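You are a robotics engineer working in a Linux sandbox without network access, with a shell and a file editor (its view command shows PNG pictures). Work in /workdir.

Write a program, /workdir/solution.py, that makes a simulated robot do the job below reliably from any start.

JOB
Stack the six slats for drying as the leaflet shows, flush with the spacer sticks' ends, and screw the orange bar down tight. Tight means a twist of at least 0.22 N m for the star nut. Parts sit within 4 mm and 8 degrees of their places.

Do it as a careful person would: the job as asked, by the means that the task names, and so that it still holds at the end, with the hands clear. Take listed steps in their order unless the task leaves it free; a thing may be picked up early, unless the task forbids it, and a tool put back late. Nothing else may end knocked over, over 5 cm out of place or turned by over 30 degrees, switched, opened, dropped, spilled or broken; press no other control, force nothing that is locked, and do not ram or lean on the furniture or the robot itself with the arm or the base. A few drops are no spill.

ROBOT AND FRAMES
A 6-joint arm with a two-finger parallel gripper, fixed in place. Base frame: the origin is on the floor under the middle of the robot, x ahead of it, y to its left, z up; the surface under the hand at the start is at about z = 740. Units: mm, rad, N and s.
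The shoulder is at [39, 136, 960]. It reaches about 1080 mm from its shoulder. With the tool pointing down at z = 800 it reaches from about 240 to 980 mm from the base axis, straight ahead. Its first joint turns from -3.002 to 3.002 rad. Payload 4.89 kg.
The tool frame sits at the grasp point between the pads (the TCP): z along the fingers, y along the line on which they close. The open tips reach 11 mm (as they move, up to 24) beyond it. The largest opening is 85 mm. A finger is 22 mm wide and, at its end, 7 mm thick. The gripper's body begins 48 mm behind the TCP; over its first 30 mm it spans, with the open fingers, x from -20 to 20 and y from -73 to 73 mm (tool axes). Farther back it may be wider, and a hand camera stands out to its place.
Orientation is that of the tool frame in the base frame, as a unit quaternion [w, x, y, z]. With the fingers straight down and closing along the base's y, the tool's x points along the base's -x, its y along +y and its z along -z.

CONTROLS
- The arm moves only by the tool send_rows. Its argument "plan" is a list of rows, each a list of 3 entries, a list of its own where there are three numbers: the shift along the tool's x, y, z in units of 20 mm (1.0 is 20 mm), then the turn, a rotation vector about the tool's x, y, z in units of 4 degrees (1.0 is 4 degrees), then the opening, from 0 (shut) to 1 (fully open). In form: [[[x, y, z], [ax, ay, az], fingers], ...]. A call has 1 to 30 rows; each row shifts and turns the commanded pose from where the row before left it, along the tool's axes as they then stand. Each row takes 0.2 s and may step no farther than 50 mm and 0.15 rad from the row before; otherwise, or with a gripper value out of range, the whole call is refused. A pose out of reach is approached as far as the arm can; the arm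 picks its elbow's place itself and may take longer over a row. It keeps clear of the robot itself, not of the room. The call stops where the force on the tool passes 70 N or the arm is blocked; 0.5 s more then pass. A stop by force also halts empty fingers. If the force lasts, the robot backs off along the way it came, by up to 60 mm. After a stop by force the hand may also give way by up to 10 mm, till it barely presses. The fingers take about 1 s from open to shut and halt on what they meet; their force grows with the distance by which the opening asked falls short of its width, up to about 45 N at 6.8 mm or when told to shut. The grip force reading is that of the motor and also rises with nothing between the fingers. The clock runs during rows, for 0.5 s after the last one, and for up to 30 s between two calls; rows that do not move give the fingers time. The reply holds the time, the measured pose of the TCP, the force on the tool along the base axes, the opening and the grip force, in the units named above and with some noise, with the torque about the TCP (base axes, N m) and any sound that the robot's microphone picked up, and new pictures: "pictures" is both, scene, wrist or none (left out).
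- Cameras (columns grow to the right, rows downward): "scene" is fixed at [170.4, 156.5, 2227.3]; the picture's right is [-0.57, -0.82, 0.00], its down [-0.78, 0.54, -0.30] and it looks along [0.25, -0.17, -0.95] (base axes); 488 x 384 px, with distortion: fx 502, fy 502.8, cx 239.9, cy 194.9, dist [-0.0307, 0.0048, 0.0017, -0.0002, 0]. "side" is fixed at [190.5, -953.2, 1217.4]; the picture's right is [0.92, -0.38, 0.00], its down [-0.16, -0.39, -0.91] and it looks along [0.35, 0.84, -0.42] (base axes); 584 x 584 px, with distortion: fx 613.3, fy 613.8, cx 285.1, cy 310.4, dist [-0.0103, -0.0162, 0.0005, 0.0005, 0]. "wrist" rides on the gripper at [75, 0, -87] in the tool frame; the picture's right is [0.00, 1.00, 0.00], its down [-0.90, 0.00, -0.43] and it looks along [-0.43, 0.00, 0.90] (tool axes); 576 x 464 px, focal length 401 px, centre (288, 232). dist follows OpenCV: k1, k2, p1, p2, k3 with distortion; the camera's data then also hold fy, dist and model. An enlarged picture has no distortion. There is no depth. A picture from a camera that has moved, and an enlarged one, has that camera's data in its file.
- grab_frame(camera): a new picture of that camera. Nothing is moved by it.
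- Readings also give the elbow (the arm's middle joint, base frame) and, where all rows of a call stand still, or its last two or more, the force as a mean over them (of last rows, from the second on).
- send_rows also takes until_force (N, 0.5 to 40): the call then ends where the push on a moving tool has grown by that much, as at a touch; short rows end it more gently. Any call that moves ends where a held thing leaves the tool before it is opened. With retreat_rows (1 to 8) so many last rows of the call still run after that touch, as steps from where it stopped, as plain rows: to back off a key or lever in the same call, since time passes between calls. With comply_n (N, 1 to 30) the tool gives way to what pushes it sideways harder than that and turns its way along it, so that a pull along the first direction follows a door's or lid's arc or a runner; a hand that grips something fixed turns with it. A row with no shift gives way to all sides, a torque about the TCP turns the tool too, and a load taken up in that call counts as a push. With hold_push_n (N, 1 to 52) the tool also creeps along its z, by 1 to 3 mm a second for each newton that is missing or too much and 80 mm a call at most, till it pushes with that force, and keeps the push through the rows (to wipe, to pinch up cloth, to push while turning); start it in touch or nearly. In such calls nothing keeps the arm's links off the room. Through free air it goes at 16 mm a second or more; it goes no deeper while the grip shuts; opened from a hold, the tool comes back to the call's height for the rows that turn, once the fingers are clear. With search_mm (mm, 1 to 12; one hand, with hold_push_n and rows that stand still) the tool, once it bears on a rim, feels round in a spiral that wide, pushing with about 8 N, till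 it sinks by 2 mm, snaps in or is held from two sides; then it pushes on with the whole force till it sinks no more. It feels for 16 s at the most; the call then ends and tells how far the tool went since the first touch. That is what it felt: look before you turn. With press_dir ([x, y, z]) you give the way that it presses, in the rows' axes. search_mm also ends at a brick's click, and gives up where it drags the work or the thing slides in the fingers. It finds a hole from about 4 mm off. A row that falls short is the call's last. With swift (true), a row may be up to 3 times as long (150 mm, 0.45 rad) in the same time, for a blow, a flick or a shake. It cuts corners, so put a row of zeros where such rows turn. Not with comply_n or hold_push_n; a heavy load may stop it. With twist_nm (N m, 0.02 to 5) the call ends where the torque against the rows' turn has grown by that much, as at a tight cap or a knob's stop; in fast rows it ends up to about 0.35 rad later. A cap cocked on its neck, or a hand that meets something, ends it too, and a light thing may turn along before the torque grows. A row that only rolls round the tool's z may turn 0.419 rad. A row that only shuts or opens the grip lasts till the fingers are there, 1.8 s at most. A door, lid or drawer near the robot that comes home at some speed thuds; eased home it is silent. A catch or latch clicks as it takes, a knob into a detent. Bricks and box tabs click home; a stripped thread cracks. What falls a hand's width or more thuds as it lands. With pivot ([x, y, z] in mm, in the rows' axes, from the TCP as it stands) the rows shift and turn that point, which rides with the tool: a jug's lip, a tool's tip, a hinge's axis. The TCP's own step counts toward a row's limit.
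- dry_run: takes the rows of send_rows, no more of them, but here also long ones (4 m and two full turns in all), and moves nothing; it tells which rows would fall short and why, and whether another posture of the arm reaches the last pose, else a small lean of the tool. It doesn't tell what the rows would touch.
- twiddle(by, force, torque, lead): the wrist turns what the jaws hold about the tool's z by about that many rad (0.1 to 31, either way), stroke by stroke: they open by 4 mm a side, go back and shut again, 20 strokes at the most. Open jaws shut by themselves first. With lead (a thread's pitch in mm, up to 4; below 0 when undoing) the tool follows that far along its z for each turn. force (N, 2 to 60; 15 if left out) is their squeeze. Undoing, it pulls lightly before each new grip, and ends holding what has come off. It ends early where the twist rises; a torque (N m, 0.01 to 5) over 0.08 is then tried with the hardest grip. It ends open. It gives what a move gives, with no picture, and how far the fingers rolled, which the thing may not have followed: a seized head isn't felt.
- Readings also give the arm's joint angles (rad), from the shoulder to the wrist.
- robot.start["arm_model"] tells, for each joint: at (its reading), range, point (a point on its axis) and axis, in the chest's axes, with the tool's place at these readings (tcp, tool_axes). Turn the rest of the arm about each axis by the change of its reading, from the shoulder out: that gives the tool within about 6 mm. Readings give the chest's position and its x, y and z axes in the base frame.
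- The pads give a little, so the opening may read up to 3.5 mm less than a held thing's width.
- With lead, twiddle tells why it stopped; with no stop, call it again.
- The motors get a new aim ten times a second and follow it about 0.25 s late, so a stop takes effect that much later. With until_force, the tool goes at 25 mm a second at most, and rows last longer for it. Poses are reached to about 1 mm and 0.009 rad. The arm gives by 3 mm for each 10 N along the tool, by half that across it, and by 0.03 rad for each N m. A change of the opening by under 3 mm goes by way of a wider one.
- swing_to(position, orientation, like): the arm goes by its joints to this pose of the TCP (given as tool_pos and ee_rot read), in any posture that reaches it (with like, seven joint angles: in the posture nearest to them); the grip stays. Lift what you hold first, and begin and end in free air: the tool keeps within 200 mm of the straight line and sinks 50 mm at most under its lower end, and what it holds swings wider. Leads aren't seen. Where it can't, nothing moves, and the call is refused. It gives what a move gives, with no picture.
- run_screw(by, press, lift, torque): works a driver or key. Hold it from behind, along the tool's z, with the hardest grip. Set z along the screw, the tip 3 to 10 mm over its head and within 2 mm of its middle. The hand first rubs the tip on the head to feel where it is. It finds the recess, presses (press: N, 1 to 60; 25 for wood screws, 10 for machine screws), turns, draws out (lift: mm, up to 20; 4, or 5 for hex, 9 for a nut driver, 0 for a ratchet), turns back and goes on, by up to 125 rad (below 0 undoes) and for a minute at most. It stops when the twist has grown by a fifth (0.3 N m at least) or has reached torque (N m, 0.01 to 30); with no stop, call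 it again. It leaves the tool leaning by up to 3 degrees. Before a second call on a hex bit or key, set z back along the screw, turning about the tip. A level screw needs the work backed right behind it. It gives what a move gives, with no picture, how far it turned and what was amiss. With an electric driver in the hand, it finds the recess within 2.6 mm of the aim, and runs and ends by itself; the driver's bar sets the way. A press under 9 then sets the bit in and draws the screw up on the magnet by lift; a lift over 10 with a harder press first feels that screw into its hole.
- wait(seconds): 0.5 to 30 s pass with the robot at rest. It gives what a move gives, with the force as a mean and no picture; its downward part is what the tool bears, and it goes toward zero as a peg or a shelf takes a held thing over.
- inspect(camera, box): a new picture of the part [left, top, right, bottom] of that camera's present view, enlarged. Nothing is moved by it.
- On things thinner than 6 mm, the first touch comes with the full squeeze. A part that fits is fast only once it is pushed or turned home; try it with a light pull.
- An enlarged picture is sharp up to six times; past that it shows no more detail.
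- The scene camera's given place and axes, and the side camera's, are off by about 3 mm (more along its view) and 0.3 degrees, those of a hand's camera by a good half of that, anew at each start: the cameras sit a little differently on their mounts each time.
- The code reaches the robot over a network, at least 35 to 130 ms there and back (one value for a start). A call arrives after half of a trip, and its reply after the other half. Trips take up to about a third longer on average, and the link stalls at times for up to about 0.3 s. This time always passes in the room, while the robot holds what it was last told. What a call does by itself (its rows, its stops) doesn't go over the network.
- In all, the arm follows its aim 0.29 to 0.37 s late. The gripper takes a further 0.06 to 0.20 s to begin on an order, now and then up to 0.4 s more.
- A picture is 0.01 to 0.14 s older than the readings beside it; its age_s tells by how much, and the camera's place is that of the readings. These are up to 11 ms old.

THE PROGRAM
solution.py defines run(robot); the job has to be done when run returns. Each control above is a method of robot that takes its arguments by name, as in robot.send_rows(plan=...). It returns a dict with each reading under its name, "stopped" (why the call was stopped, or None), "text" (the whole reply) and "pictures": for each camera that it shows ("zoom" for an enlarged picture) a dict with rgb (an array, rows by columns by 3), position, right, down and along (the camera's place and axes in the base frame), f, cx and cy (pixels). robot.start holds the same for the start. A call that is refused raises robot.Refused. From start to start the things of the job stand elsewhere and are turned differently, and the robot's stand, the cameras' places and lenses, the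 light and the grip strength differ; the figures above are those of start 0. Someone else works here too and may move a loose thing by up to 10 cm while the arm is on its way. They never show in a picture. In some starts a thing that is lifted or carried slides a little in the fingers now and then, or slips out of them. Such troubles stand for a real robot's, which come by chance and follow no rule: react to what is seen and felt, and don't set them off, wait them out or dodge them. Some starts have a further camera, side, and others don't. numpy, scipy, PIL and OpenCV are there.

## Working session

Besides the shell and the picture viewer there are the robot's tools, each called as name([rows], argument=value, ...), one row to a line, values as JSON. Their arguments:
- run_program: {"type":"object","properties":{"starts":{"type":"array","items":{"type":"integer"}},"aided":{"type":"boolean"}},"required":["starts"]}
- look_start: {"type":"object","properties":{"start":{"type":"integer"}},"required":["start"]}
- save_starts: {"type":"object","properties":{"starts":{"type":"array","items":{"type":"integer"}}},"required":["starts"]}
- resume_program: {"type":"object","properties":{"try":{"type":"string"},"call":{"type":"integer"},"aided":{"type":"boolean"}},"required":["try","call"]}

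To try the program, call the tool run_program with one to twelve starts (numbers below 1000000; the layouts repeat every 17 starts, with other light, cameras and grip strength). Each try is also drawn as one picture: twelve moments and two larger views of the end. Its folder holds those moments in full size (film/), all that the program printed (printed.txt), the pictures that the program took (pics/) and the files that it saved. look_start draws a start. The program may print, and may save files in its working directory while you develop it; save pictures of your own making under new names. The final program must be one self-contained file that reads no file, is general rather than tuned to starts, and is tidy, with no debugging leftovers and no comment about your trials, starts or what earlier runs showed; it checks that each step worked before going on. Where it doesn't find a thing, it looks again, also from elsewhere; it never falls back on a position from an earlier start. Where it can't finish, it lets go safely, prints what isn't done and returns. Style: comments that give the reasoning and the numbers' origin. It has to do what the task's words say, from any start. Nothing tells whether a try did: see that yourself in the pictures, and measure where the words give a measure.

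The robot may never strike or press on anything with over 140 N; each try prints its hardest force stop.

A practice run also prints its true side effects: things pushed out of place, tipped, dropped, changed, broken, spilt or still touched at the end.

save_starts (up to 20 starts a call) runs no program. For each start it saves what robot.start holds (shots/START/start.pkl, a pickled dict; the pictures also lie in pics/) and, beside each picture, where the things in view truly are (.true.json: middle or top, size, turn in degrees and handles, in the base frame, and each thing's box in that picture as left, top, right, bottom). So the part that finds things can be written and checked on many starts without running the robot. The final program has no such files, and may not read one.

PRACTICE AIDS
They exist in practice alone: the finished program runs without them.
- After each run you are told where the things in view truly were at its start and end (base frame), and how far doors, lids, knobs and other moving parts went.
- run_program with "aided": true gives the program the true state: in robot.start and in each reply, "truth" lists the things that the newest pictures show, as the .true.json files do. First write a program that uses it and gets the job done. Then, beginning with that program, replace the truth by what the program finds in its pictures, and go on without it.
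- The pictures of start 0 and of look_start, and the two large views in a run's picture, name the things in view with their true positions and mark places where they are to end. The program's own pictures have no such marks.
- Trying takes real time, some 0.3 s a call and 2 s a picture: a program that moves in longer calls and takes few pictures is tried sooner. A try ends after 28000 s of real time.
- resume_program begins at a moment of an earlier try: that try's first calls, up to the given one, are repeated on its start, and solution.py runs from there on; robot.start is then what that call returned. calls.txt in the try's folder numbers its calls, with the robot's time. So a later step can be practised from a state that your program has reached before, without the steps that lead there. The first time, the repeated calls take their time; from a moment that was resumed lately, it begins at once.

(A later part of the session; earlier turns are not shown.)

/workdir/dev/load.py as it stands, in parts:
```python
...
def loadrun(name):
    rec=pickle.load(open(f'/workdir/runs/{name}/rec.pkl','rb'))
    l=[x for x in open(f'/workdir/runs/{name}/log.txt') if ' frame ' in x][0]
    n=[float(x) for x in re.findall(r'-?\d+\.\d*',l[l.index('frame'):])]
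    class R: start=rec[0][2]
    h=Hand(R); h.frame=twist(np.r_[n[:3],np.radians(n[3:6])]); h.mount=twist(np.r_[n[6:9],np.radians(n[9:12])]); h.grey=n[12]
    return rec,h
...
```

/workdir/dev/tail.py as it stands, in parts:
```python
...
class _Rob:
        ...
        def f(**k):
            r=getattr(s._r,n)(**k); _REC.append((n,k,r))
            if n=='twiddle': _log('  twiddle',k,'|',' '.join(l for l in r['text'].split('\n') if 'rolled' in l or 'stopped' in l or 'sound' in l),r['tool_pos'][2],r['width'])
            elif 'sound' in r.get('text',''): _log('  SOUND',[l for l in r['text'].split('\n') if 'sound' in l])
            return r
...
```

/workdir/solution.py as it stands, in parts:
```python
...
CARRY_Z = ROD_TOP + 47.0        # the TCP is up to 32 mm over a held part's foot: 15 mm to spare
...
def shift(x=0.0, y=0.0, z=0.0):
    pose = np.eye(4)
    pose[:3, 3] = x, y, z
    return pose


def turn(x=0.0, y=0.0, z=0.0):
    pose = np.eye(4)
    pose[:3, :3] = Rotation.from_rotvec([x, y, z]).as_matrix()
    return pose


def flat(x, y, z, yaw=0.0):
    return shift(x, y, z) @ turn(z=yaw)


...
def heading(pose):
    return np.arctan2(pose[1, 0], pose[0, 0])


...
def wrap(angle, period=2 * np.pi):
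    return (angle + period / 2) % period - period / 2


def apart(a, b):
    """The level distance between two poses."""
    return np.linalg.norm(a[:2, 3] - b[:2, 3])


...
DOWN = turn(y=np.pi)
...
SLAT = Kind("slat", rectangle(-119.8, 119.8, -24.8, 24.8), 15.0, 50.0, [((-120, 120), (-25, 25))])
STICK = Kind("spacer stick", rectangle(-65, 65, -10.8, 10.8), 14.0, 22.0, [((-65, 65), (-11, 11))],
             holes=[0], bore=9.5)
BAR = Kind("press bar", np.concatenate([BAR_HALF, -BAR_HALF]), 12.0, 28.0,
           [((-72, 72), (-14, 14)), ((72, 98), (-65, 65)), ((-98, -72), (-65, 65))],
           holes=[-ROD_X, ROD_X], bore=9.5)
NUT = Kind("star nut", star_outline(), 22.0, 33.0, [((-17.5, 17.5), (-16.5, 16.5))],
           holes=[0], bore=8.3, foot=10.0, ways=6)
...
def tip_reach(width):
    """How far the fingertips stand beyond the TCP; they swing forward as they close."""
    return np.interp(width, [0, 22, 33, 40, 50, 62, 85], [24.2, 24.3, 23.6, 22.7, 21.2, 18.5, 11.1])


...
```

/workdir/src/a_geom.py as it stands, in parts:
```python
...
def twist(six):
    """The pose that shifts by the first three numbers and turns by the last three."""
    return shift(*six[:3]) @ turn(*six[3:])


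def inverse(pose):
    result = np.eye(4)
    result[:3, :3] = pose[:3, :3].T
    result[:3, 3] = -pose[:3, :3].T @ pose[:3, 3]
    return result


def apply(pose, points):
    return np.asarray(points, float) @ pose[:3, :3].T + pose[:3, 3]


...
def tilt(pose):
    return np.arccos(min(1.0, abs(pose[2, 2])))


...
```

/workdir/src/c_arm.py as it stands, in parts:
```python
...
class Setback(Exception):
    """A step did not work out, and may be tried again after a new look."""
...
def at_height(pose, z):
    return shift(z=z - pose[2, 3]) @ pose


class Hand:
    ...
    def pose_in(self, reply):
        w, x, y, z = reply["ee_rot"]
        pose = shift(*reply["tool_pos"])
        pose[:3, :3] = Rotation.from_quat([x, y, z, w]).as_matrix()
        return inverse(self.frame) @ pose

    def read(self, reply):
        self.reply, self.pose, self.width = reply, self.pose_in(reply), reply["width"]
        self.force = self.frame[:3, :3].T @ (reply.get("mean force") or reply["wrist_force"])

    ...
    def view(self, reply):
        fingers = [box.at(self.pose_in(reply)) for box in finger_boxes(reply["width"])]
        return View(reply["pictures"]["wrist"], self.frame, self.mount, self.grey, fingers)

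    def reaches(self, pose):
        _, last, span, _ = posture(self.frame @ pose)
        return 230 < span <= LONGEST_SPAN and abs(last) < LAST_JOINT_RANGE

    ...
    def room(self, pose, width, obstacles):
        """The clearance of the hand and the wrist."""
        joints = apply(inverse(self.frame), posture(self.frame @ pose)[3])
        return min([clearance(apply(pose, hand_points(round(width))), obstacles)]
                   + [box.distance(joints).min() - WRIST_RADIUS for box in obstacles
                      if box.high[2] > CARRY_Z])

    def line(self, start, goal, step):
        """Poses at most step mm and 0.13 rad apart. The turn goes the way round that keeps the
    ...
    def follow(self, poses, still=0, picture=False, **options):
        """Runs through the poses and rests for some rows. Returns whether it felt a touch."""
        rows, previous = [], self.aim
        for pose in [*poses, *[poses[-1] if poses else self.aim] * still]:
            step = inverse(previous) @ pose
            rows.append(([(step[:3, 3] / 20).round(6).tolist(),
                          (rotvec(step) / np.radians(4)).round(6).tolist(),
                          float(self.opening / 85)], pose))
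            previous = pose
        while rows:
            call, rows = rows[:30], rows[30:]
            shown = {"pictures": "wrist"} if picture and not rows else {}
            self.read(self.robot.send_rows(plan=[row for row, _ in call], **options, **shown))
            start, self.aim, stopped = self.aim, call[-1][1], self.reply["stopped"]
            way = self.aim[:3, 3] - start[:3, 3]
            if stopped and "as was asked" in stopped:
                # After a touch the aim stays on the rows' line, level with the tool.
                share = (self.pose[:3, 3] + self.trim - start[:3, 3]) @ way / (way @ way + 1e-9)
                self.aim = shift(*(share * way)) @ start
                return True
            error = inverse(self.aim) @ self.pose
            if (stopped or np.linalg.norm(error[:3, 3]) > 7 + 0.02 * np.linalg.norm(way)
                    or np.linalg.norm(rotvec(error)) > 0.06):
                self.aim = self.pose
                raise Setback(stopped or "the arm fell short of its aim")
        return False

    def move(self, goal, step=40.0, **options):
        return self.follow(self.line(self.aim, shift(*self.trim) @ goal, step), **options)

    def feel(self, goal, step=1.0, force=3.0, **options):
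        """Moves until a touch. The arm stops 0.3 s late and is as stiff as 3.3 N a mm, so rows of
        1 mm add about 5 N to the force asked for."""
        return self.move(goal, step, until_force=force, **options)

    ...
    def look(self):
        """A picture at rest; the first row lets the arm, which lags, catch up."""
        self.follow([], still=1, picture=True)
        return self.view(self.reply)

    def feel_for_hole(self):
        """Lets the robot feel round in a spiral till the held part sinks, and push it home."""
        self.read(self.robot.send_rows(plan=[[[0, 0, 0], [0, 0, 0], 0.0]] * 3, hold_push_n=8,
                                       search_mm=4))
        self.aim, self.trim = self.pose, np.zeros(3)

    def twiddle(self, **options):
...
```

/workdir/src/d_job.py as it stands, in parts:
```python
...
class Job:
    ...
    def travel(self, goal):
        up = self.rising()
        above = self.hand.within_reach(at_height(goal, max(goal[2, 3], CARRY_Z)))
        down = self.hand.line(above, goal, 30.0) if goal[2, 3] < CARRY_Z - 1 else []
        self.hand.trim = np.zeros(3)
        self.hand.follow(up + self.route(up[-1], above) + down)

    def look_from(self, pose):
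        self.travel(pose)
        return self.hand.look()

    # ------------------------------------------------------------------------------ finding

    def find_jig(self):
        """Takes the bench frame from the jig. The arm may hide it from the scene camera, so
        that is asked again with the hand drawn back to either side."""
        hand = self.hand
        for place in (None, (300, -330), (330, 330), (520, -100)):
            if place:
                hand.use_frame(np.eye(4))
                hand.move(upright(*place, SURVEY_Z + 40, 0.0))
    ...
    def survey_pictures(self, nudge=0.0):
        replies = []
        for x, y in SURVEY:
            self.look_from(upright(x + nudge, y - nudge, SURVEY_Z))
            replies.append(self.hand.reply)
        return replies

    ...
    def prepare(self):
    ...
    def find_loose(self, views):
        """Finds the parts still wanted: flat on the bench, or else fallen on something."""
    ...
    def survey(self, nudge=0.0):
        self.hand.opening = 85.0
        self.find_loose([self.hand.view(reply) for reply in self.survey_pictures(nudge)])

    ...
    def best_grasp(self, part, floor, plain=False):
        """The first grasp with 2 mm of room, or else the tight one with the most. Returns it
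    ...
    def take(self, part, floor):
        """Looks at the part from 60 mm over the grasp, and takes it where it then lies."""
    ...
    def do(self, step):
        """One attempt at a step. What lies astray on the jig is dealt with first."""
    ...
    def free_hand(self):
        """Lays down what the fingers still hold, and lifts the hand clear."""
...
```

View /workdir/runs/012_start4/film.png

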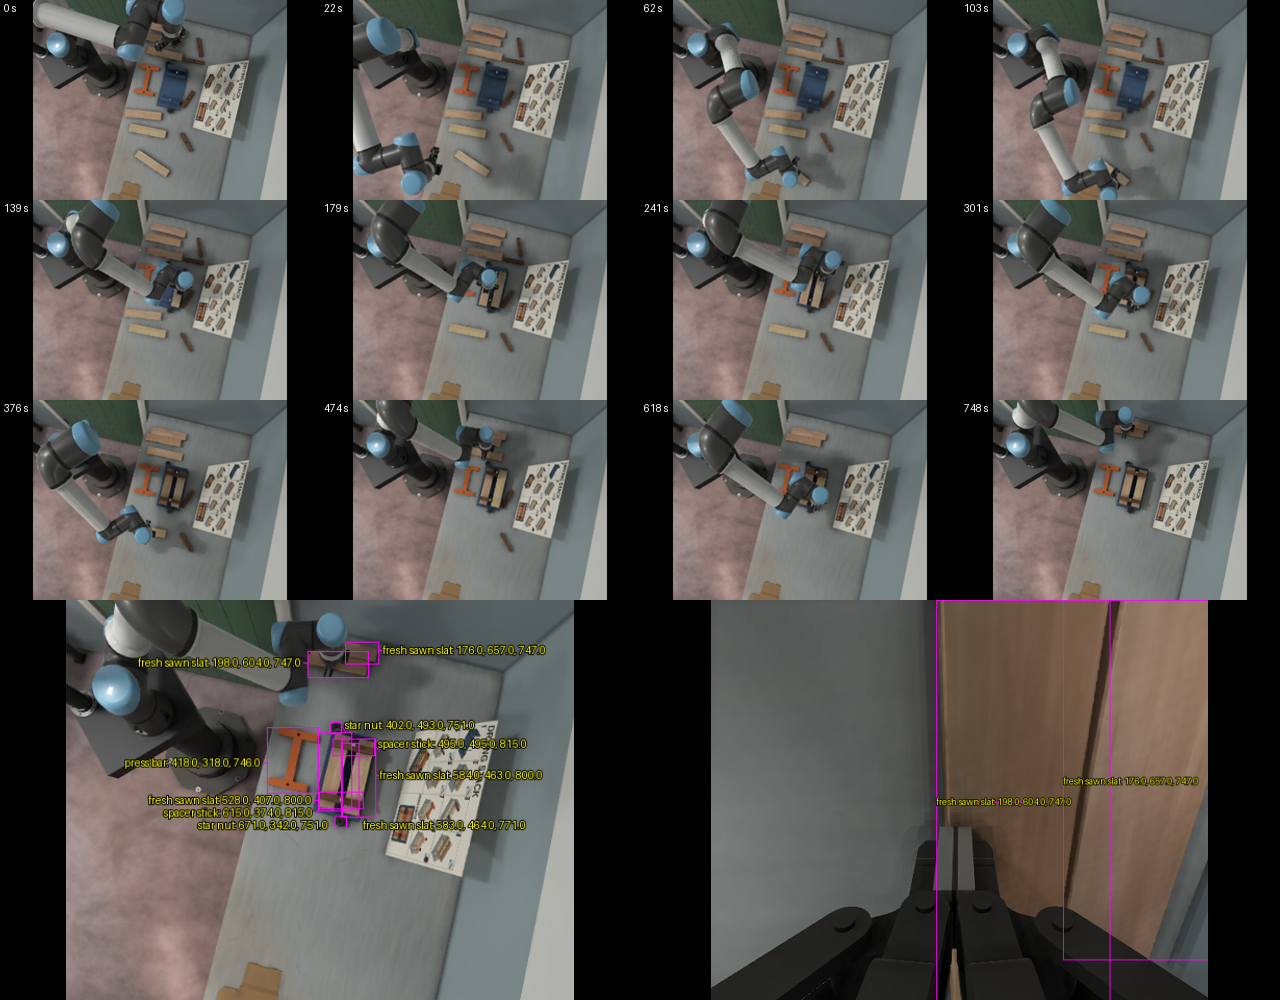

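```bash
cd /workdir; cat > dev/calls.py <<'E'
import sys
sys.path.insert(0,'/workdir/dev')
exec(open('/workdir/dev/load.py').read())
rec,h=loadrun(sys.argv[1])
for c in range(int(sys.argv[2]),min(len(rec),int(sys.argv[3])+1)):
    n,k,r=rec[c]
    if 'tool_pos' not in r: print(c,n); continue
    T=h.pose_in(r); S=np.eye(4)
    for row in k.get('plan',[]): S=S@twist(np.r_[np.array(row[0])*20,np.radians(np.array(row[1])*4)])
    print(c,n[:5],len(k.get('plan',[])),'d',(T[:3,:3]@S[:3,3]).round(1),'->',T[:3,3].round(1),'tilt',np.degrees(tilt(T)).round(0),'w',r['width'],'F',(h.frame[:3,:3].T@r['wrist_force']).round(1),{a:b for a,b in k.items() if a!='plan'} or '',(r['stopped'] or '')[:60])
E
python3 dev/calls.py 012_start4 216 221; python3 dev/calls.py 012_start4 24 29;  python3 dev/calls.py 012_start4 328 336; echo; python3 dev/calls.py 012_start5 248 259; grep -h loose runs/012_start5/log.txt | cut -c1-400
```

```text
216 send_ 17 d [ 107.7 -164.1 -109.1] -> [-220.9 -106.7  819.9] tilt 0.0 w 59.8 F [-0.4 -0.2 -0.5]  
217 send_ 1 d [0. 0. 0.] -> [-220.9 -106.5  820.2] tilt 0.0 w 59.8 F [-0.1  0.1 -0.4] {'pictures': 'wrist'} 
218 send_ 3 d [  0.3   0.2 -32. ] -> [-220.8 -106.   788.6] tilt 0.0 w 59.8 F [-0.2  0.5 -0.6]  
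219 send_ 1 d [0. 0. 0.] -> [-220.7 -106.2  788.6] tilt 0.0 w 59.8 F [-0.4  0.3 -0.2]  
220 send_ 1 d [3.3 0.4 1.7] -> [-218.  -105.5  789.8] tilt 0.0 w 60.3 F [-0.4 -0.6 -0.3]  
221 send_ 6 d [ -0.1  -0.2 120.2] -> [-217.  -104.8  907.6] tilt 0.0 w 60.3 F [-1.5 -0.2  0.3]  
24 send_ 19 d [-165.3 -420.7 -136. ] -> [499.7 -15.3 824.3] tilt 0.0 w 60.5 F [ 0.6 -0.1 -0.1]  
25 send_ 1 d [0. 0. 0.] -> [499.6 -15.3 824.5] tilt 0.0 w 60.5 F [-0.   0.1  0.8] {'pictures': 'wrist'} 
26 send_ 2 d [  0.4  -0.1 -32. ] -> [498.8 -15.9 792.4] tilt 0.0 w 60.5 F [ 0.7  0.1 -0.1]  
27 send_ 1 d [0. 0. 0.] -> [498.5 -15.8 792.2] tilt 0.0 w 60.5 F [-0.1  0.3 -0.8]  
28 send_ 12 d [  0.2  -0.1 -28. ] -> [497.7 -14.8 773.5] tilt 0.0 w 60.5 F [-0.2 -1.3  2.2] {'until_force': 6.0} stopped in row 12: the force on the tool changed by as much 
29 send_ 7 d [ -0.5   0.3 136.5] -> [497.3 -14.9 910.8] tilt 0.0 w 60.5 F [ 0.7  0.6 -0.8]  
328 send_ 1 d [0.  0.2 1.4] -> [-302. -137.  795.] tilt 8.0 w 61.2 F [ 0.  -0.4  0.2]  
329 send_ 1 d [0.  0.2 0.9] -> [-300.9 -136.6  796.3] tilt 8.0 w 61.2 F [-0.2  0.1  0.2]  
330 send_ 1 d [-0.5 -0.   0.2] -> [-302.  -136.9  796.1] tilt 8.0 w 61.2 F [-0.2  0.5  0.7]  
331 send_ 12 d [  0.   0. -28.] -> [-300.8 -135.5  769. ] tilt 8.0 w 61.2 F [0.3 0.8 2.8] {'until_force': 6.0} 
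332 send_ 1 d [0. 0. 0.] -> [-300.8 -135.5  769. ] tilt 8.0 w 61.2 F [ 0.5 -0.2  2.3]  
333 send_ 1 d [-0.6 -0.6 -0.2] -> [-301.3 -135.5  769. ] tilt 8.0 w 61.2 F [0.6 0.4 3.2]  
334 send_ 1 d [-0.3 -0.6 -0.2] -> [-301.8 -136.7  768.7] tilt 8.0 w 61.2 F [1.1 0.4 3.1]  
335 send_ 3 d [0. 0. 0.] -> [-300.5 -135.4  778.6] tilt 8.0 w 0.0 F [-0.6  0.1  1.6]  stopped in row 3: the held thing left the tool; the commande
336 send_ 7 d [  0.1  -0.6 131.4] -> [-301.1 -137.5  911.7] tilt 8.0 w 0.0 F [-0.6 -0.1  0.4]  

248 send_ 4 d [ 85.7 -22.7  37.9] -> [  0.6   8.6 949.1] tilt 0.0 w 84.9 F [0.3 0.8 0.5]  
249 send_ 1 d [0. 0. 0.] -> [  0.5   8.7 949.2] tilt 0.0 w 84.9 F [ 0.1 -1.1  1. ] {'pictures': 'wrist'} 
250 send_ 16 d [412.  -58.9  89.9] -> [308.7 274.9 829.8] tilt 42.0 w 52.6 F [-0.1 -0.4 -0.6]  
251 send_ 1 d [0. 0. 0.] -> [308.7 274.7 829.4] tilt 42.0 w 52.6 F [0.7 0.1 0.1] {'pictures': 'wrist'} 
252 send_ 3 d [ -1.1  -0.7 -32. ] -> [306.2 274.  795.3] tilt 42.0 w 52.6 F [-0.6 -0.1  0.4]  
253 send_ 1 d [0. 0. 0.] -> [306.6 273.9 795. ] tilt 42.0 w 52.6 F [ 0.2  0.6 -0.3]  
254 send_ 12 d [  0.   -0.1 -28. ] -> [307.5 275.2 768.9] tilt 42.0 w 52.6 F [-0.  -0.8 -0.2] {'until_force': 6.0} 
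255 send_ 1 d [0. 0. 0.] -> [307.5 275.2 768.8] tilt 42.0 w 52.6 F [-0.1 -0.1  0.6]  
256 send_ 1 d [-0.9 -0.8 -0.5] -> [306.5 273.4 768.6] tilt 42.0 w 52.6 F [ 0.2  0.1 -0.2]  
257 send_ 3 d [0. 0. 0.] -> [306.4 273.4 768.6] tilt 42.0 w 0.0 F [ 0.1  0.1 -0.1]  
258 send_ 3 d [0. 0. 0.] -> [306.4 273.4 768.6] tilt 42.0 w 52.6 F [-0.5  0.1  0.3]  
259 send_ 7 d [  0.2   0.3 142.6] -> [306.1 274.2 910.3] tilt 42.0 w 52.6 F [-0.2  0.1  0.8]  
[47] loose slat(471,-153,740;0.97) slat(183,-52,740;0.85) slat(-212,-95,740;0.86) slat(-379,-105,740;0.83) slat(-307,-125,740;0.82) slat(297,-113,740;0.81) bar(-15,-169,740;0.97) stick(-292,77,740;0.92) stick(403,69,740;0.95) stick(-322,223,740;0.90) stick(287,280,740;0.88) nut(174,-245,740;0.96) nut(-458,-123,740;0.86)
[527] loose slat(297,-113,740;0.96) slat(-307,-125,740;0.81) bar(-15,-169,740;0.97) stick(278,182,740;0.81) nut(173,-245,740;0.81) nut(-458,-123,740;0.90)
```

```bash
cd /workdir; cut -c1-400 runs/012_start10/log.txt | grep "loose\|TOOK\|SETB\|SOUND"; python3 - <<'E'
exec(open('/workdir/dev/load.py').read())
rec,h=loadrun('012_start10')
print(rec[114][2]['text'][:900])
print([t for t in rec[163][2]['truth']])
E
```

```text
[48] loose slat(-418,-114,740;0.83) slat(-292,-113,740;0.83) slat(473,-134,740;0.82) slat(-206,-91,740;0.78) slat(314,-119,740;0.73) slat(213,-112,740;0.65) bar(0,-170,740;0.90) stick(247,113,740;0.92) stick(-302,93,740;0.90) stick(-299,198,740;0.89) stick(427,137,740;0.90) nut(142,-112,740;0.85) nut(-131,-169,740;0.87)
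[68] TOOK slat (-292.4,-113.1,740.0|[-0.   0.  83.9]) cost -5 plain True w 50.2 F 25.5 call 30
[118] TOOK slat (473.7,-133.8,740.0|[ -0.   -0.  140.3]) cost -5 plain True w 50.0 F 26.0 call 55
[168] TOOK slat (16.0,-40.1,764.0|[ 0.   0.  -0.2]) cost -5 plain True w 50.1 F 25.4 call 87
[218] TOOK spacer stick (245.7,112.9,740.0|[ -0.   -0.  173.2]) cost -5 plain True w 21.9 F 26.3 call 113
[221] SETBACK in place stopped in row 13: the held thing left the tool; the commanded pose is now the measured one call 114 (116.1,85.1,911.7|[172.2 -52.2  -0.2])
[248] loose slat(-418,-114,740;0.91) slat(-206,-91,740;0.85) slat(213,-112,740;0.79) slat(314,-118,740;0.72) bar(0,-170,740;0.85) stick(427,137,740;0.96) stick(-299,197,740;0.90) stick(-301,92,740;0.89) stick(96,145,740;0.49) nut(142,-112,740;0.90) nut(-131,-169,740;0.87)
[271] TOOK spacer stick (-301.6,92.4,740.0|[ 0.   0.  -1.3]) cost -5 plain True w 22.3 F 25.5 call 138
[330] SETBACK in take the spacer stick is not where it was call 163 (71.4,138.3,826.6|[178.6  22.5   0. ])
[357] loose slat(-418,-114,740;0.98) slat(-206,-91,740;0.86) slat(213,-112,740;0.81) slat(314,-118,740;0.71) bar(1,-170,740;0.81) stick(-299,198,740;0.85) stick(427,137,740;0.90) stick(95,145,740;0.57) nut(142,-112,740;0.94) nut(-131,-169,740;0.87)
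[369] SETBACK in take the spacer stick is not where it was call 178 (68.9,137.7,825.6|[-178.4  -22.5   -0.1])
[395] loose slat(-418,-114,740;0.83) slat(314,-118,740;0.83) slat(-206,-91,740;0.78) slat(213,-112,740;0.61) bar(0,-170,740;0.76) stick(427,137,740;0.90) stick(-299,198,740;0.86) nut(142,-112,740;0.83) nut(-131,-170,740;0.76) stick(97,141,744;0.52)
[425] TOOK spacer stick (426.2,136.7,740.0|[ -0.   -0.  103.7]) cost 42 plain False w 21.9 F 26.2 call 204
[457] TOOK spacer stick (421.9,-29.4,740.0|[ -0.    0.  103.7]) cost -5 plain True w 22.2 F 26.0 call 219
[542] TOOK slat (313.6,-118.0,740.0|[-0.  -0.  92.9]) cost -5 plain True w 50.1 F 25.6 call 258
[591] TOOK slat (-206.5,-90.9,740.0|[-0.   0.  91.8]) cost -5 plain True w 49.9 F 25.6 call 286
[646] TOOK spacer stick (-300.9,196.5,740.0|[-0.   0.  45.8]) cost 71 plain False w 22.0 F 25.8 call 315
[682] TOOK spacer stick (-267.9,30.6,740.0|[ 0.  -0.  65.4]) cost -5 plain True w 21.9 F 26.3 call 333
[733] SETBACK in take the spacer stick is not where it was call 357 (116.7,150.1,834.2|[-48.7 141.1  -9.4])
[759] loose slat(-418,-114,740;0.91) slat(213,-113,740;0.72) bar(0,-170,740;0.80) stick(96,145,740;0.42) nut(142,-112,740;0.87) nut(-131,-169,740;0.80)
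[772] SETBACK in take the spacer stick is not where it was call 372 (70.8,134.0,825.9|[178.5  22.5  -0.2])
[798] loose slat(-418,-113,740;0.96) slat(213,-113,740;0.89) bar(1,-170,740;0.87) stick(97,145,740;0.48) nut(142,-112,740;0.93) nut(-131,-169,740;0.82)
[811] SETBACK in take the spacer stick is not where it was call 387 (70.5,135.4,827.9|[178.3  23.8  -0.3])
t: 220.8
tool_pos: [733.0, 518.1, 911.7]
ee_rot: [0.0, 0.772, -0.636, -0.001]
wrist_force: [-0.5, 1.4, 0.5]
ft_torque: [-0.09, -0.07, 0.02]
width: 0.1
grasp_force: 19.7
joint angles: [0.496, 0.969, 0.0, 0.723, 1.689, 1.567, -1.265]
elbow: [364.1, 171.8, 1201.2]
joints allow a turn about the tool's z of: [4.189, -1.745]
chest position: [-0.3, 0.2, 959.9]
chest axes: [[1.0, 0.0005, 0.0003], [-0.0005, 1.0, -0.0002], [-0.0003, 0.0002, 1.0]]
stopped in row 13: the held thing left the tool; the commanded pose is now the measured one
[{'name': 'fresh sawn slat', 'centre': [381.0, 623.0, 747.0], 'size': [240.0, 50.0, 15.0], 'yaw': 47.0, 'tilt': 0, 'foot_top_z': [740.0, 755.0]}, {'name': 'fresh sawn slat', 'centre': [661.0, 311.0, 747.0], 'size': [240.0, 50.0, 15.0], 'yaw': 42.0, 'tilt': 0, 'foot_top_z': [740.0, 755.0]}, {'name': 'spacer stick', 'centre': [530.0, 602.0, 786.0], 'size': [130.0, 22.0, 14.0], 'yaw': 45.0, 'tilt': 0, 'foot_top_z': [779.0, 793.0]}, {'name': 'spacer stick', 'centre': [757.0, 573.0, 751.0], 'size': [130.0, 22.0, 14.0], 'yaw': -31.0, 'tilt': 90, 'foot_top_z': [740.0, 762.0]}, {'name': 'fresh sawn slat', 'centre': [618.0, 570.0, 771.0], 'size': [240.0, 50.0, 15.0], 'yaw': -45.0, 'tilt': 0, 'foot_top_z': [764.0, 779.0]}, {'name': 'fresh sawn slat', 'centre': [728.0, 235.0, 747.0], 'size': [240.0, 50.0, 15.0], 'yaw': -132.0, 'tilt': 0, 'foot_top_z': [740.0, 755.0]}, {'name': 'spacer stick', 'centre':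 [519.0, 893.0, 747.0], 'size': [130.0, 22.0, 14.0], 'yaw': -179.0, 'tilt': 0, 'foot_top_z': [740.0, 754.0]}, {'name': 'spacer stick', 'centre': [988.0, 335.0, 747.0], 'size': [130.0, 22.0, 14.0], 'yaw': -121.0, 'tilt': 0, 'foot_top_z': [740.0, 754.0]}, {'name': 'fresh sawn slat', 'centre': [215.0, 757.0, 747.0], 'size': [240.0, 50.0, 15.0], 'yaw': 40.0, 'tilt': 0, 'foot_top_z': [740.0, 755.0]}, {'name': 'fresh sawn slat', 'centre': [562.0, 512.0, 771.0], 'size': [240.0, 50.0, 15.0], 'yaw': -45.0, 'tilt': 0, 'foot_top_z': [764.0, 779.0]}, {'name': 'press bar', 'centre': [470.0, 421.0, 746.0], 'size': [196.0, 130.0, 12.0], 'yaw': -45.0, 'tilt': 0, 'foot_top_z': [740.0, 752.0]}, {'name': 'star nut', 'centre': [378.0, 514.0, 751.0], 'size': [38.0, 33.0, 22.0], 'yaw': 41.0, 'tilt': 0, 'foot_top_z': [740.0, 762.0]}, {'name': 'star nut', 'centre': [611.0, 361.0, 751.0], 'size': [38.0, 33.0, 22.0], 'yaw': 69.0, 'tilt': 0, 'foot_top_z': [740.0, 762.0]}, {'name': 'leaflet', 'centre': [846.0, 691.0, 873.0], 'size': [420.0, 193.0, 265.0], 'yaw': -47.0, 'tilt': 0, 'foot_top_z': [740.0, 1005.0]}]
```

```bash
cd /workdir; sed -n 8,22p runs/012_start10/log.txt | cut -c1-200; python3 dev/calls.py 012_start10 56 76; python3 dev/calls.py 012_start4 171 176; python3 dev/calls.py 012_start10 113 117
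```

```text
[100]   seen (0.0,40.0,764.0|[0. 0. 0.]) sup 0.79 truth-est [-1.8  0.  -0.5] yaw 0.2 tilt 0 call 45
[118] TOOK slat (473.7,-133.8,740.0|[ -0.   -0.  140.3]) cost -5 plain True w 50.0 F 26.0 call 55
[125]   held (-0.0,-0.0,-23.6|[-0.  -0.   0.1]) sup 0.89 truth-est [ 0.1 -0.1 -0. ] yaw 0.0 tilt 0 call 57
[139]     feel True (12.2,-39.9,768.0|[-0.   0.1  0.2]) err [32.2  0.1] F [-1.2  0.2  0.9]
[144]     feel True (15.0,-39.8,768.0|[0.  0.2 0.2]) err [0.2 0.2] F [-0.2  0.4  1.5]
[146]   let go (15.0,-39.8,768.0|[0.  0.2 0.2])
[151]   seen (0.0,40.0,764.0|[0. 0. 0.]) sup 0.84 truth-est [-1.8 -0.  -0.5] yaw 0.2 tilt 0 call 74
[168] TOOK slat (16.0,-40.1,764.0|[ 0.   0.  -0.2]) cost -5 plain True w 50.1 F 25.4 call 87
[171]   held (-0.1,0.4,-23.8|[-0.  -0.1  0.1]) sup 0.90 truth-est [-0.7 -0.2 -0.4] yaw 0.1 tilt 0 call 89
[189]     feel True (-2.8,-40.0,767.3|[-0.2  0.1  0.1]) err [17.3  0. ] F [ 0.3 -0.4 -1.1]
[192]     feel True (0.2,-40.2,764.0|[-0.2  0.1  0.1]) err [ 0.3 -0.1] F [-0.6  0.1 -0.1]
[194]   let go (0.2,-40.2,764.0|[-0.2  0.1  0.1])
[198]   seen (-0.1,40.2,764.0|[0.  0.  0.1]) sup 0.89 truth-est [-1.6 -0.2 -0.5] yaw 0.1 tilt 0 call 103
[198]   seen (0.8,-40.5,764.0|[-0.   0.  -0.1]) sup 0.85 truth-est [-0.8 -0.1 -0.5] yaw 0.3 tilt 0 call 103
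[218] TOOK spacer stick (245.7,112.9,740.0|[ -0.   -0.  173.2]) cost -5 plain True w 21.9 F 26.3 call 113
56 send_ 26 d [424.  230.6 144.7] -> [ -1.1 -39.7 910. ] tilt 0.0 w 50.0 F [ 0.5 -0.5 -1. ]  
57 send_ 1 d [0. 0. 0.] -> [ -0.7 -39.7 910.1] tilt 0.0 w 50.0 F [ 0.6 -0.1 -2. ] {'pictures': 'wrist'} 
58 send_ 1 d [12.   0.  -0.1] -> [ 11.7 -39.7 910. ] tilt 0.0 w 50.0 F [ 0.3  0.6 -2.8]  
59 send_ 30 d [  -0.4    0.  -104.5] -> [ 12.2 -39.6 804.9] tilt 0.0 w 50.0 F [ 0.4 -0.3 -1.2] {'until_force': 4.0} 
60 send_ 4 d [  0.    0.  -13.9] -> [ 12.2 -39.5 792. ] tilt 0.0 w 50.0 F [ 0.6 -0.4 -0.4] {'until_force': 4.0} 
61 send_ 1 d [0. 0. 0.] -> [ 12.2 -39.6 791.9] tilt 0.0 w 50.0 F [-0.1 -0.2  0.4]  
62 send_ 1 d [-0.1 -0.2 -0.2] -> [ 11.1 -39.6 792. ] tilt 0.0 w 50.0 F [0.3 0.3 0.7]  
63 send_ 1 d [ 0.5 -0.2 -0.2] -> [ 12.8 -39.8 791.6] tilt 0.0 w 50.0 F [-0.8 -0.5  2.6]  
64 send_ 1 d [-0.4 -0.1 -0. ] -> [ 12.8 -39.8 791.6] tilt 0.0 w 50.0 F [-0.1  0.1  2.5]  
65 send_ 30 d [-26.3  -0.2   0. ] -> [ 12.3 -39.8 791.6] tilt 0.0 w 50.0 F [-1.2  0.2  0.9] {'until_force': 3.0} stopped in row 3: the force on the tool changed by as much a
66 send_ 1 d [ 2.7 -0.1 -1. ] -> [ 15.1 -39.8 791.6] tilt 0.0 w 50.0 F [-1.8 -0.4  4.1]  
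67 send_ 1 d [-0.  -0.1 -0.6] -> [ 15.1 -39.8 791.6] tilt 0.0 w 50.0 F [-2.5 -0.2  4.8]  
68 send_ 1 d [-0.1 -0.1 -0.6] -> [ 15.1 -39.8 791.6] tilt 0.0 w 50.0 F [-1.8 -2.1  6.9]  
69 send_ 1 d [-0.1 -0.1 -0.6] -> [ 15.2 -39.8 791.6] tilt 0.0 w 50.0 F [-0.8 -2.4  8.1]  
70 send_ 10 d [-0.1 -0.1 -7.6] -> [ 15.2 -39.8 791.6] tilt 0.0 w 50.0 F [-0.2  0.4  1.5] {'until_force': 3.0} stopped in row 4: the force on the tool changed by as much a
71 send_ 3 d [0. 0. 0.] -> [ 15.2 -40.7 791.2] tilt 0.0 w 57.7 F [0.4 0.1 0. ]  
72 send_ 6 d [ -0.6   0.  121.2] -> [ 15.3 -40.1 913.1] tilt 0.0 w 57.7 F [-0.7  0.4  0. ]  
73 send_ 4 d [-64.4  40.8   0.1] -> [-47.4   1.  912.7] tilt 0.0 w 85.1 F [0.4 0.1 1. ]  
74 send_ 1 d [0. 0. 0.] -> [-47.3   1.  912.9] tilt 0.0 w 85.1 F [-1.3  0.6  0.5] {'pictures': 'wrist'} 
75 send_ 6 d [ 56.3 -40.9 -62.4] -> [  7.3 -39.2 851.2] tilt 0.0 w 60.3 F [-0.1 -0.1 -0.2]  
76 send_ 1 d [0. 0. 0.] -> [  7.3 -39.2 851.2] tilt 0.0 w 60.3 F [ 0.1 -0.5 -0.3] {'pictures': 'wrist'} 
171 send_ 3 d [0. 0. 0.] -> [-379.5 -119.   765. ] tilt 0.0 w 50.2 F [0.6 0.1 0.5]  
172 send_ 19 d [407.1  59.5 145.8] -> [-315.4  -91.2  909.5] tilt 0.0 w 0.0 F [ 1.3  1.  -0.2]  stopped in row 11: the held thing left the tool; the command
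173 send_ 3 d [0. 0. 0.] -> [-317.8  -93.   909.4] tilt 0.0 w 0.0 F [-0.9 -0.5 -0.8]  
174 send_ 1 d [0. 0. 0.] -> [-317.8  -93.   909.4] tilt 0.0 w 0.0 F [-0.2 -0.5 -0.8]  
175 send_ 8 d [ 134.9 -122.   149.5] -> [-222.2 -246.8 1061.5] tilt 0.0 w 85.0 F [-0.1 -0.3  0. ]  
176 send_ 1 d [0. 0. 0.] -> [-222.5 -246.5 1061.5] tilt 0.0 w 85.0 F [-0.2 -0.5  0. ] {'pictures': 'wrist'} 
113 send_ 3 d [0. 0. 0.] -> [217.2 116.  770.9] tilt 0.0 w 21.9 F [-0.   0.1  0.3]  
114 send_ 19 d [-306.5   58.7  143.8] -> [116.2  85.  911.7] tilt 0.0 w 0.1 F [-1.3  0.6  0.5]  stopped in row 13: the held thing left the tool; the command
115 send_ 3 d [0. 0. 0.] -> [119.1  84.3 911.4] tilt 0.0 w 0.1 F [-0.2  0.4 -0.4]  
116 send_ 1 d [0. 0. 0.] -> [119.1  84.3 911.4] tilt 0.0 w 0.1 F [-0.1  0.3 -0.4]  
117 send_ 15 d [-453.8  133.2  147.5] -> [-242.6 -219.1 1060.1] tilt 0.0 w 85.1 F [-0.1 -0.4  0.8]  
```

```bash
cd /workdir; grep "TOOK star" runs/012_start{2,5,8}/log.txt | cut -c1-170; python3 - <<'E'
exec(open('/workdir/dev/load.py').read())
rec,h=loadrun('012_start5')
ims=[]
for c in range(400,416):
    r=rec[c][2]
    if r.get('pictures'): print(c,r['width'],h.pose_in(r)[:3,3],[(apply(inverse(h.frame),t['centre']),t['tilt']) for t in r['truth'] if 'nut' in t['name']]); ims.append(r['pictures']['wrist']['rgb'][:,:,::-1])
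cv2.imwrite('dev/a.png',np.hstack(ims[-2:]))
E
```

```text
runs/012_start2/log.txt:[676] TOOK star nut (38.4,113.1,740.0|[-0.   0.  32.5]) cost -5 plain True w 32.8 F 28.3 call 334
runs/012_start2/log.txt:[885] TOOK star nut (146.7,-30.7,740.0|[ 0.   0.  31.7]) cost 57 plain False w 32.8 F 27.7 call 357
runs/012_start2/log.txt:[911] TOOK star nut (209.0,-30.5,740.0|[-0.   0.  31.5]) cost -5 plain True w 32.8 F 27.2 call 369
runs/012_start5/log.txt:[750] TOOK star nut (173.7,-244.4,740.0|[ 0.  0. -2.]) cost -5 plain True w 32.8 F 35.9 call 388
runs/012_start5/log.txt:[969] TOOK star nut (-456.7,-122.0,740.0|[-0.  -0.  39.7]) cost 68 plain False w 38.1 F 35.2 call 412
runs/012_start8/log.txt:[625] TOOK star nut (36.3,114.8,740.0|[-0.   0.   7.2]) cost -5 plain True w 32.9 F 31.0 call 323
runs/012_start8/log.txt:[844] TOOK star nut (-456.3,-29.1,740.0|[-0.  -0.   2.2]) cost 47 plain False w 33.0 F 30.7 call 343
runs/012_start8/log.txt:[877] TOOK star nut (-366.7,-30.8,740.0|[-0.   0.   2.5]) cost -5 plain True w 33.0 F 30.6 call 360
407 49.0 [-452.05 -120.97  834.8 ] [(array([-457.71, -121.81,  751.  ]), 0), (array([-85.56,   0.57, 859.  ]), 0)]
414 38.1 [-353.12 -116.55  808.2 ] [(array([-360.12, -117.74,  786.  ]), 0), (array([-85.56,   0.57, 859.  ]), 0)]
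```

View /workdir/dev/a.png

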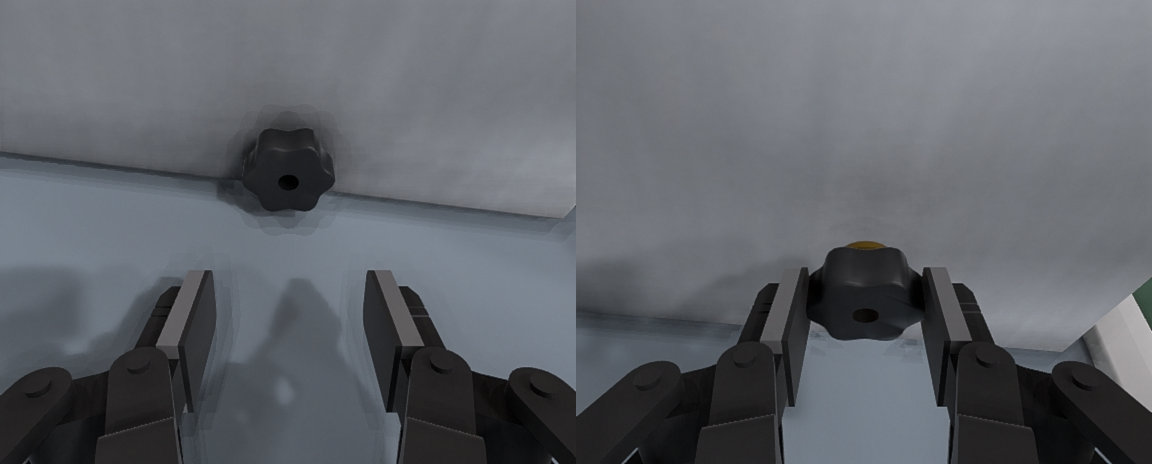

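```bash
cd /workdir; cp -r src dev/src_012; python3 - <<'E'
import re
p='src/c_arm.py'; s=open(p).read()
s=s.replace('''                self.aim = self.pose
                raise Setback(stopped or "the arm fell short of its aim")
''','''                self.rest()
                raise Setback((stopped or "the arm fell short of its aim").split(";")[0])
''')
s=s.replace('''    def move(self, goal, step=40.0, **options):''','''    def rest(self, **options):
        """Lets the arm come to rest, and takes its pose there for the robot's aim."""
        row = [[0, 0, 0], [0, 0, 0], float(self.opening / 85)]
        self.read(self.robot.send_rows(plan=[row] * 3, **options))
        self.aim, self.trim = self.pose, np.zeros(3)

    def move(self, goal, step=40.0, **options):''')
s=s.replace('''        self.read(self.robot.send_rows(plan=[[[0, 0, 0], [0, 0, 0], 0.0]] * 3, hold_push_n=8,
                                       search_mm=4))
        self.aim, self.trim = self.pose, np.zeros(3)
''','''        self.rest(hold_push_n=8, search_mm=4)
''')
open(p,'w').write(s)
p='src/d_job.py'; s=open(p).read()
s=s.replace('''    # ------------------------------------------------------------------------------ finding
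''','''    def look_round(self, spot):
        """Pictures of a spot from four sides, each from as near as the hand has room."""
        hand, views = self.hand, []
        offsets = sorted(itertools.product((-30, -75, -120, 20), (0, -70, 70, -130, 130)),
                         key=lambda offset: np.hypot(offset[0] + 30, offset[1]))
        hand.opening = 85.0
        for yaw in np.array([0, 0.5, 1, -0.5]) * np.pi:
            poses = (flat(*spot[:2], max(spot[2] + 150, CARRY_Z + 30), yaw) @ shift(*offset) @ DOWN
                     for offset in offsets)
            pose = next((pose for pose in poses
                         if hand.reaches(pose) and hand.room(pose, 85, self.room) > 15), None)
            if pose is not None:
                views.append(self.look_from(pose))
        return views

    # ------------------------------------------------------------------------------ finding
''')
open(p,'w').write(s)
E
cat > dev/drop.py <<'E'

def _T(job,name=None):
    h=job.hand; return [(t['name'],apply(inverse(h.frame),t['centre']),np.degrees(wrap(np.radians(t['yaw'])-heading(h.frame))),t['tilt']) for t in h.reply['truth'] if name is None or name in t['name']]
def _work(job):
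    h=job.hand; job.prepare()
    seed=int(abs(h.frame[0,3]*10))%1000; rng=np.random.default_rng(seed)
    if seed%2==0 or True:
        for kind in (SLAT,STICK,BAR,NUT):
            p=min((p for p in job.loose if p.kind is kind),key=lambda p:apart(p.pose,shift(330,0)))
            a=p.pose@shift(x=25*(kind is STICK),z=kind.height+tip_reach(0))@DOWN
            if not h.reaches(at_height(a,CARRY_Z)): a=a@turn(z=np.pi)
            if not h.reaches(at_height(a,CARRY_Z)) or h.room(a,0,job.room)<10: continue
            try:
                h.opening=0.; job.travel(shift(z=12)@a); h.look(); t0=min(_T(job,kind.name),key=lambda t:np.linalg.norm(t[1]-p.pose[:3,3]))
                h.feel(shift(z=-5)@a,1.0,4.0); b=h.aim.copy()
                g=shift(*(p.pose[:3,1]*15))@shift(z=-1)@b
                h.follow(h.line(b,g,2.0)); f=h.force; h.move(shift(z=14)@g); h.look()
                t1=min(_T(job,kind.name),key=lambda t:np.linalg.norm(t[1]-p.pose[:3,3]))
                print('drag',kind.name,'F',f.round(1),'moved',(p.pose[:3,:3].T@(t1[1]-t0[1])).round(1),'yaw',round(t1[2]-t0[2]),'tilt',t1[3])
            except Setback as e: print('drag setback',e)
    job.survey()
    for k in range(4 if seed%2 else 1):
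        try: job.do(job.steps[k])
        except Setback as e: print('do',e); job.free_hand(); job.survey(); break
    D=[]
    for kind in (NUT,STICK,SLAT,NUT,STICK,SLAT,BAR,SLAT):
        ps=[p for p in job.loose if p.kind is kind and p.pose[2,3]<741 and p.support>.7]
        if not ps: continue
        try:
            p=min(ps,key=lambda p:job.best_grasp(p,7. if kind is NUT else 2.5)[0])
            job.take(p,7. if kind is NUT else 2.5)
            o=job.loose[rng.integers(len(job.loose))].pose[:2,3] if rng.random()<.7 else np.zeros(2)
            o=np.clip(o+rng.normal(0,35,2),[-330,-150],[450,40])
            g=flat(*o,CARRY_Z,rng.uniform(-3,3))@DOWN@turn(x=rng.normal(0,.15))
            if not h.reaches(g): g=g@turn(z=np.pi)
            job.travel(shift(-20)@g); h.opening=85.; job.held=None; h.move(shift(20)@g,8.,still=3)
            known=[(q.kind.name,q.pose) for q in job.loose]; stack=[(s.kind.name,s.part.pose) for s in job.steps if s.part]
            n0=len(_REC); job.look_round([*o,750]); R=[r for _,_,r in _REC[n0:] if r.get('pictures')]
            S=job.survey_pictures()
            D.append(dict(kind=kind.name,spot=o,known=known,stack=stack,close=R,survey=S,frame=h.frame,mount=h.mount,grey=h.grey,room=[(b.half,b.pose) for b in job.room]))
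            job.find_loose([h.view(r) for r in S])
            T={(t['name'],tuple(t['centre'])):t for r in R for t in r['truth'] if kind.name in t['name']}
            print('drop',kind.name,o.round(),[(apply(inverse(h.frame),t['centre']).round().tolist(),t['tilt']) for t in T.values() if np.linalg.norm(apply(inverse(h.frame),t['centre'])[:2]-o)<90])
        except Setback as e: print('setback',e); job.free_hand(); job.survey()
    _pk.dump(D,open('D.pkl','wb')); _REC[:]=[]
Job.work=_work
E
cat src/*.py dev/tail.py dev/drop.py > solution.py; python3 -m py_compile solution.py; df -h /workdir | tail -1; nproc
```

```text
/dev/vda        252G  2.3G   79G   3% /
2
```

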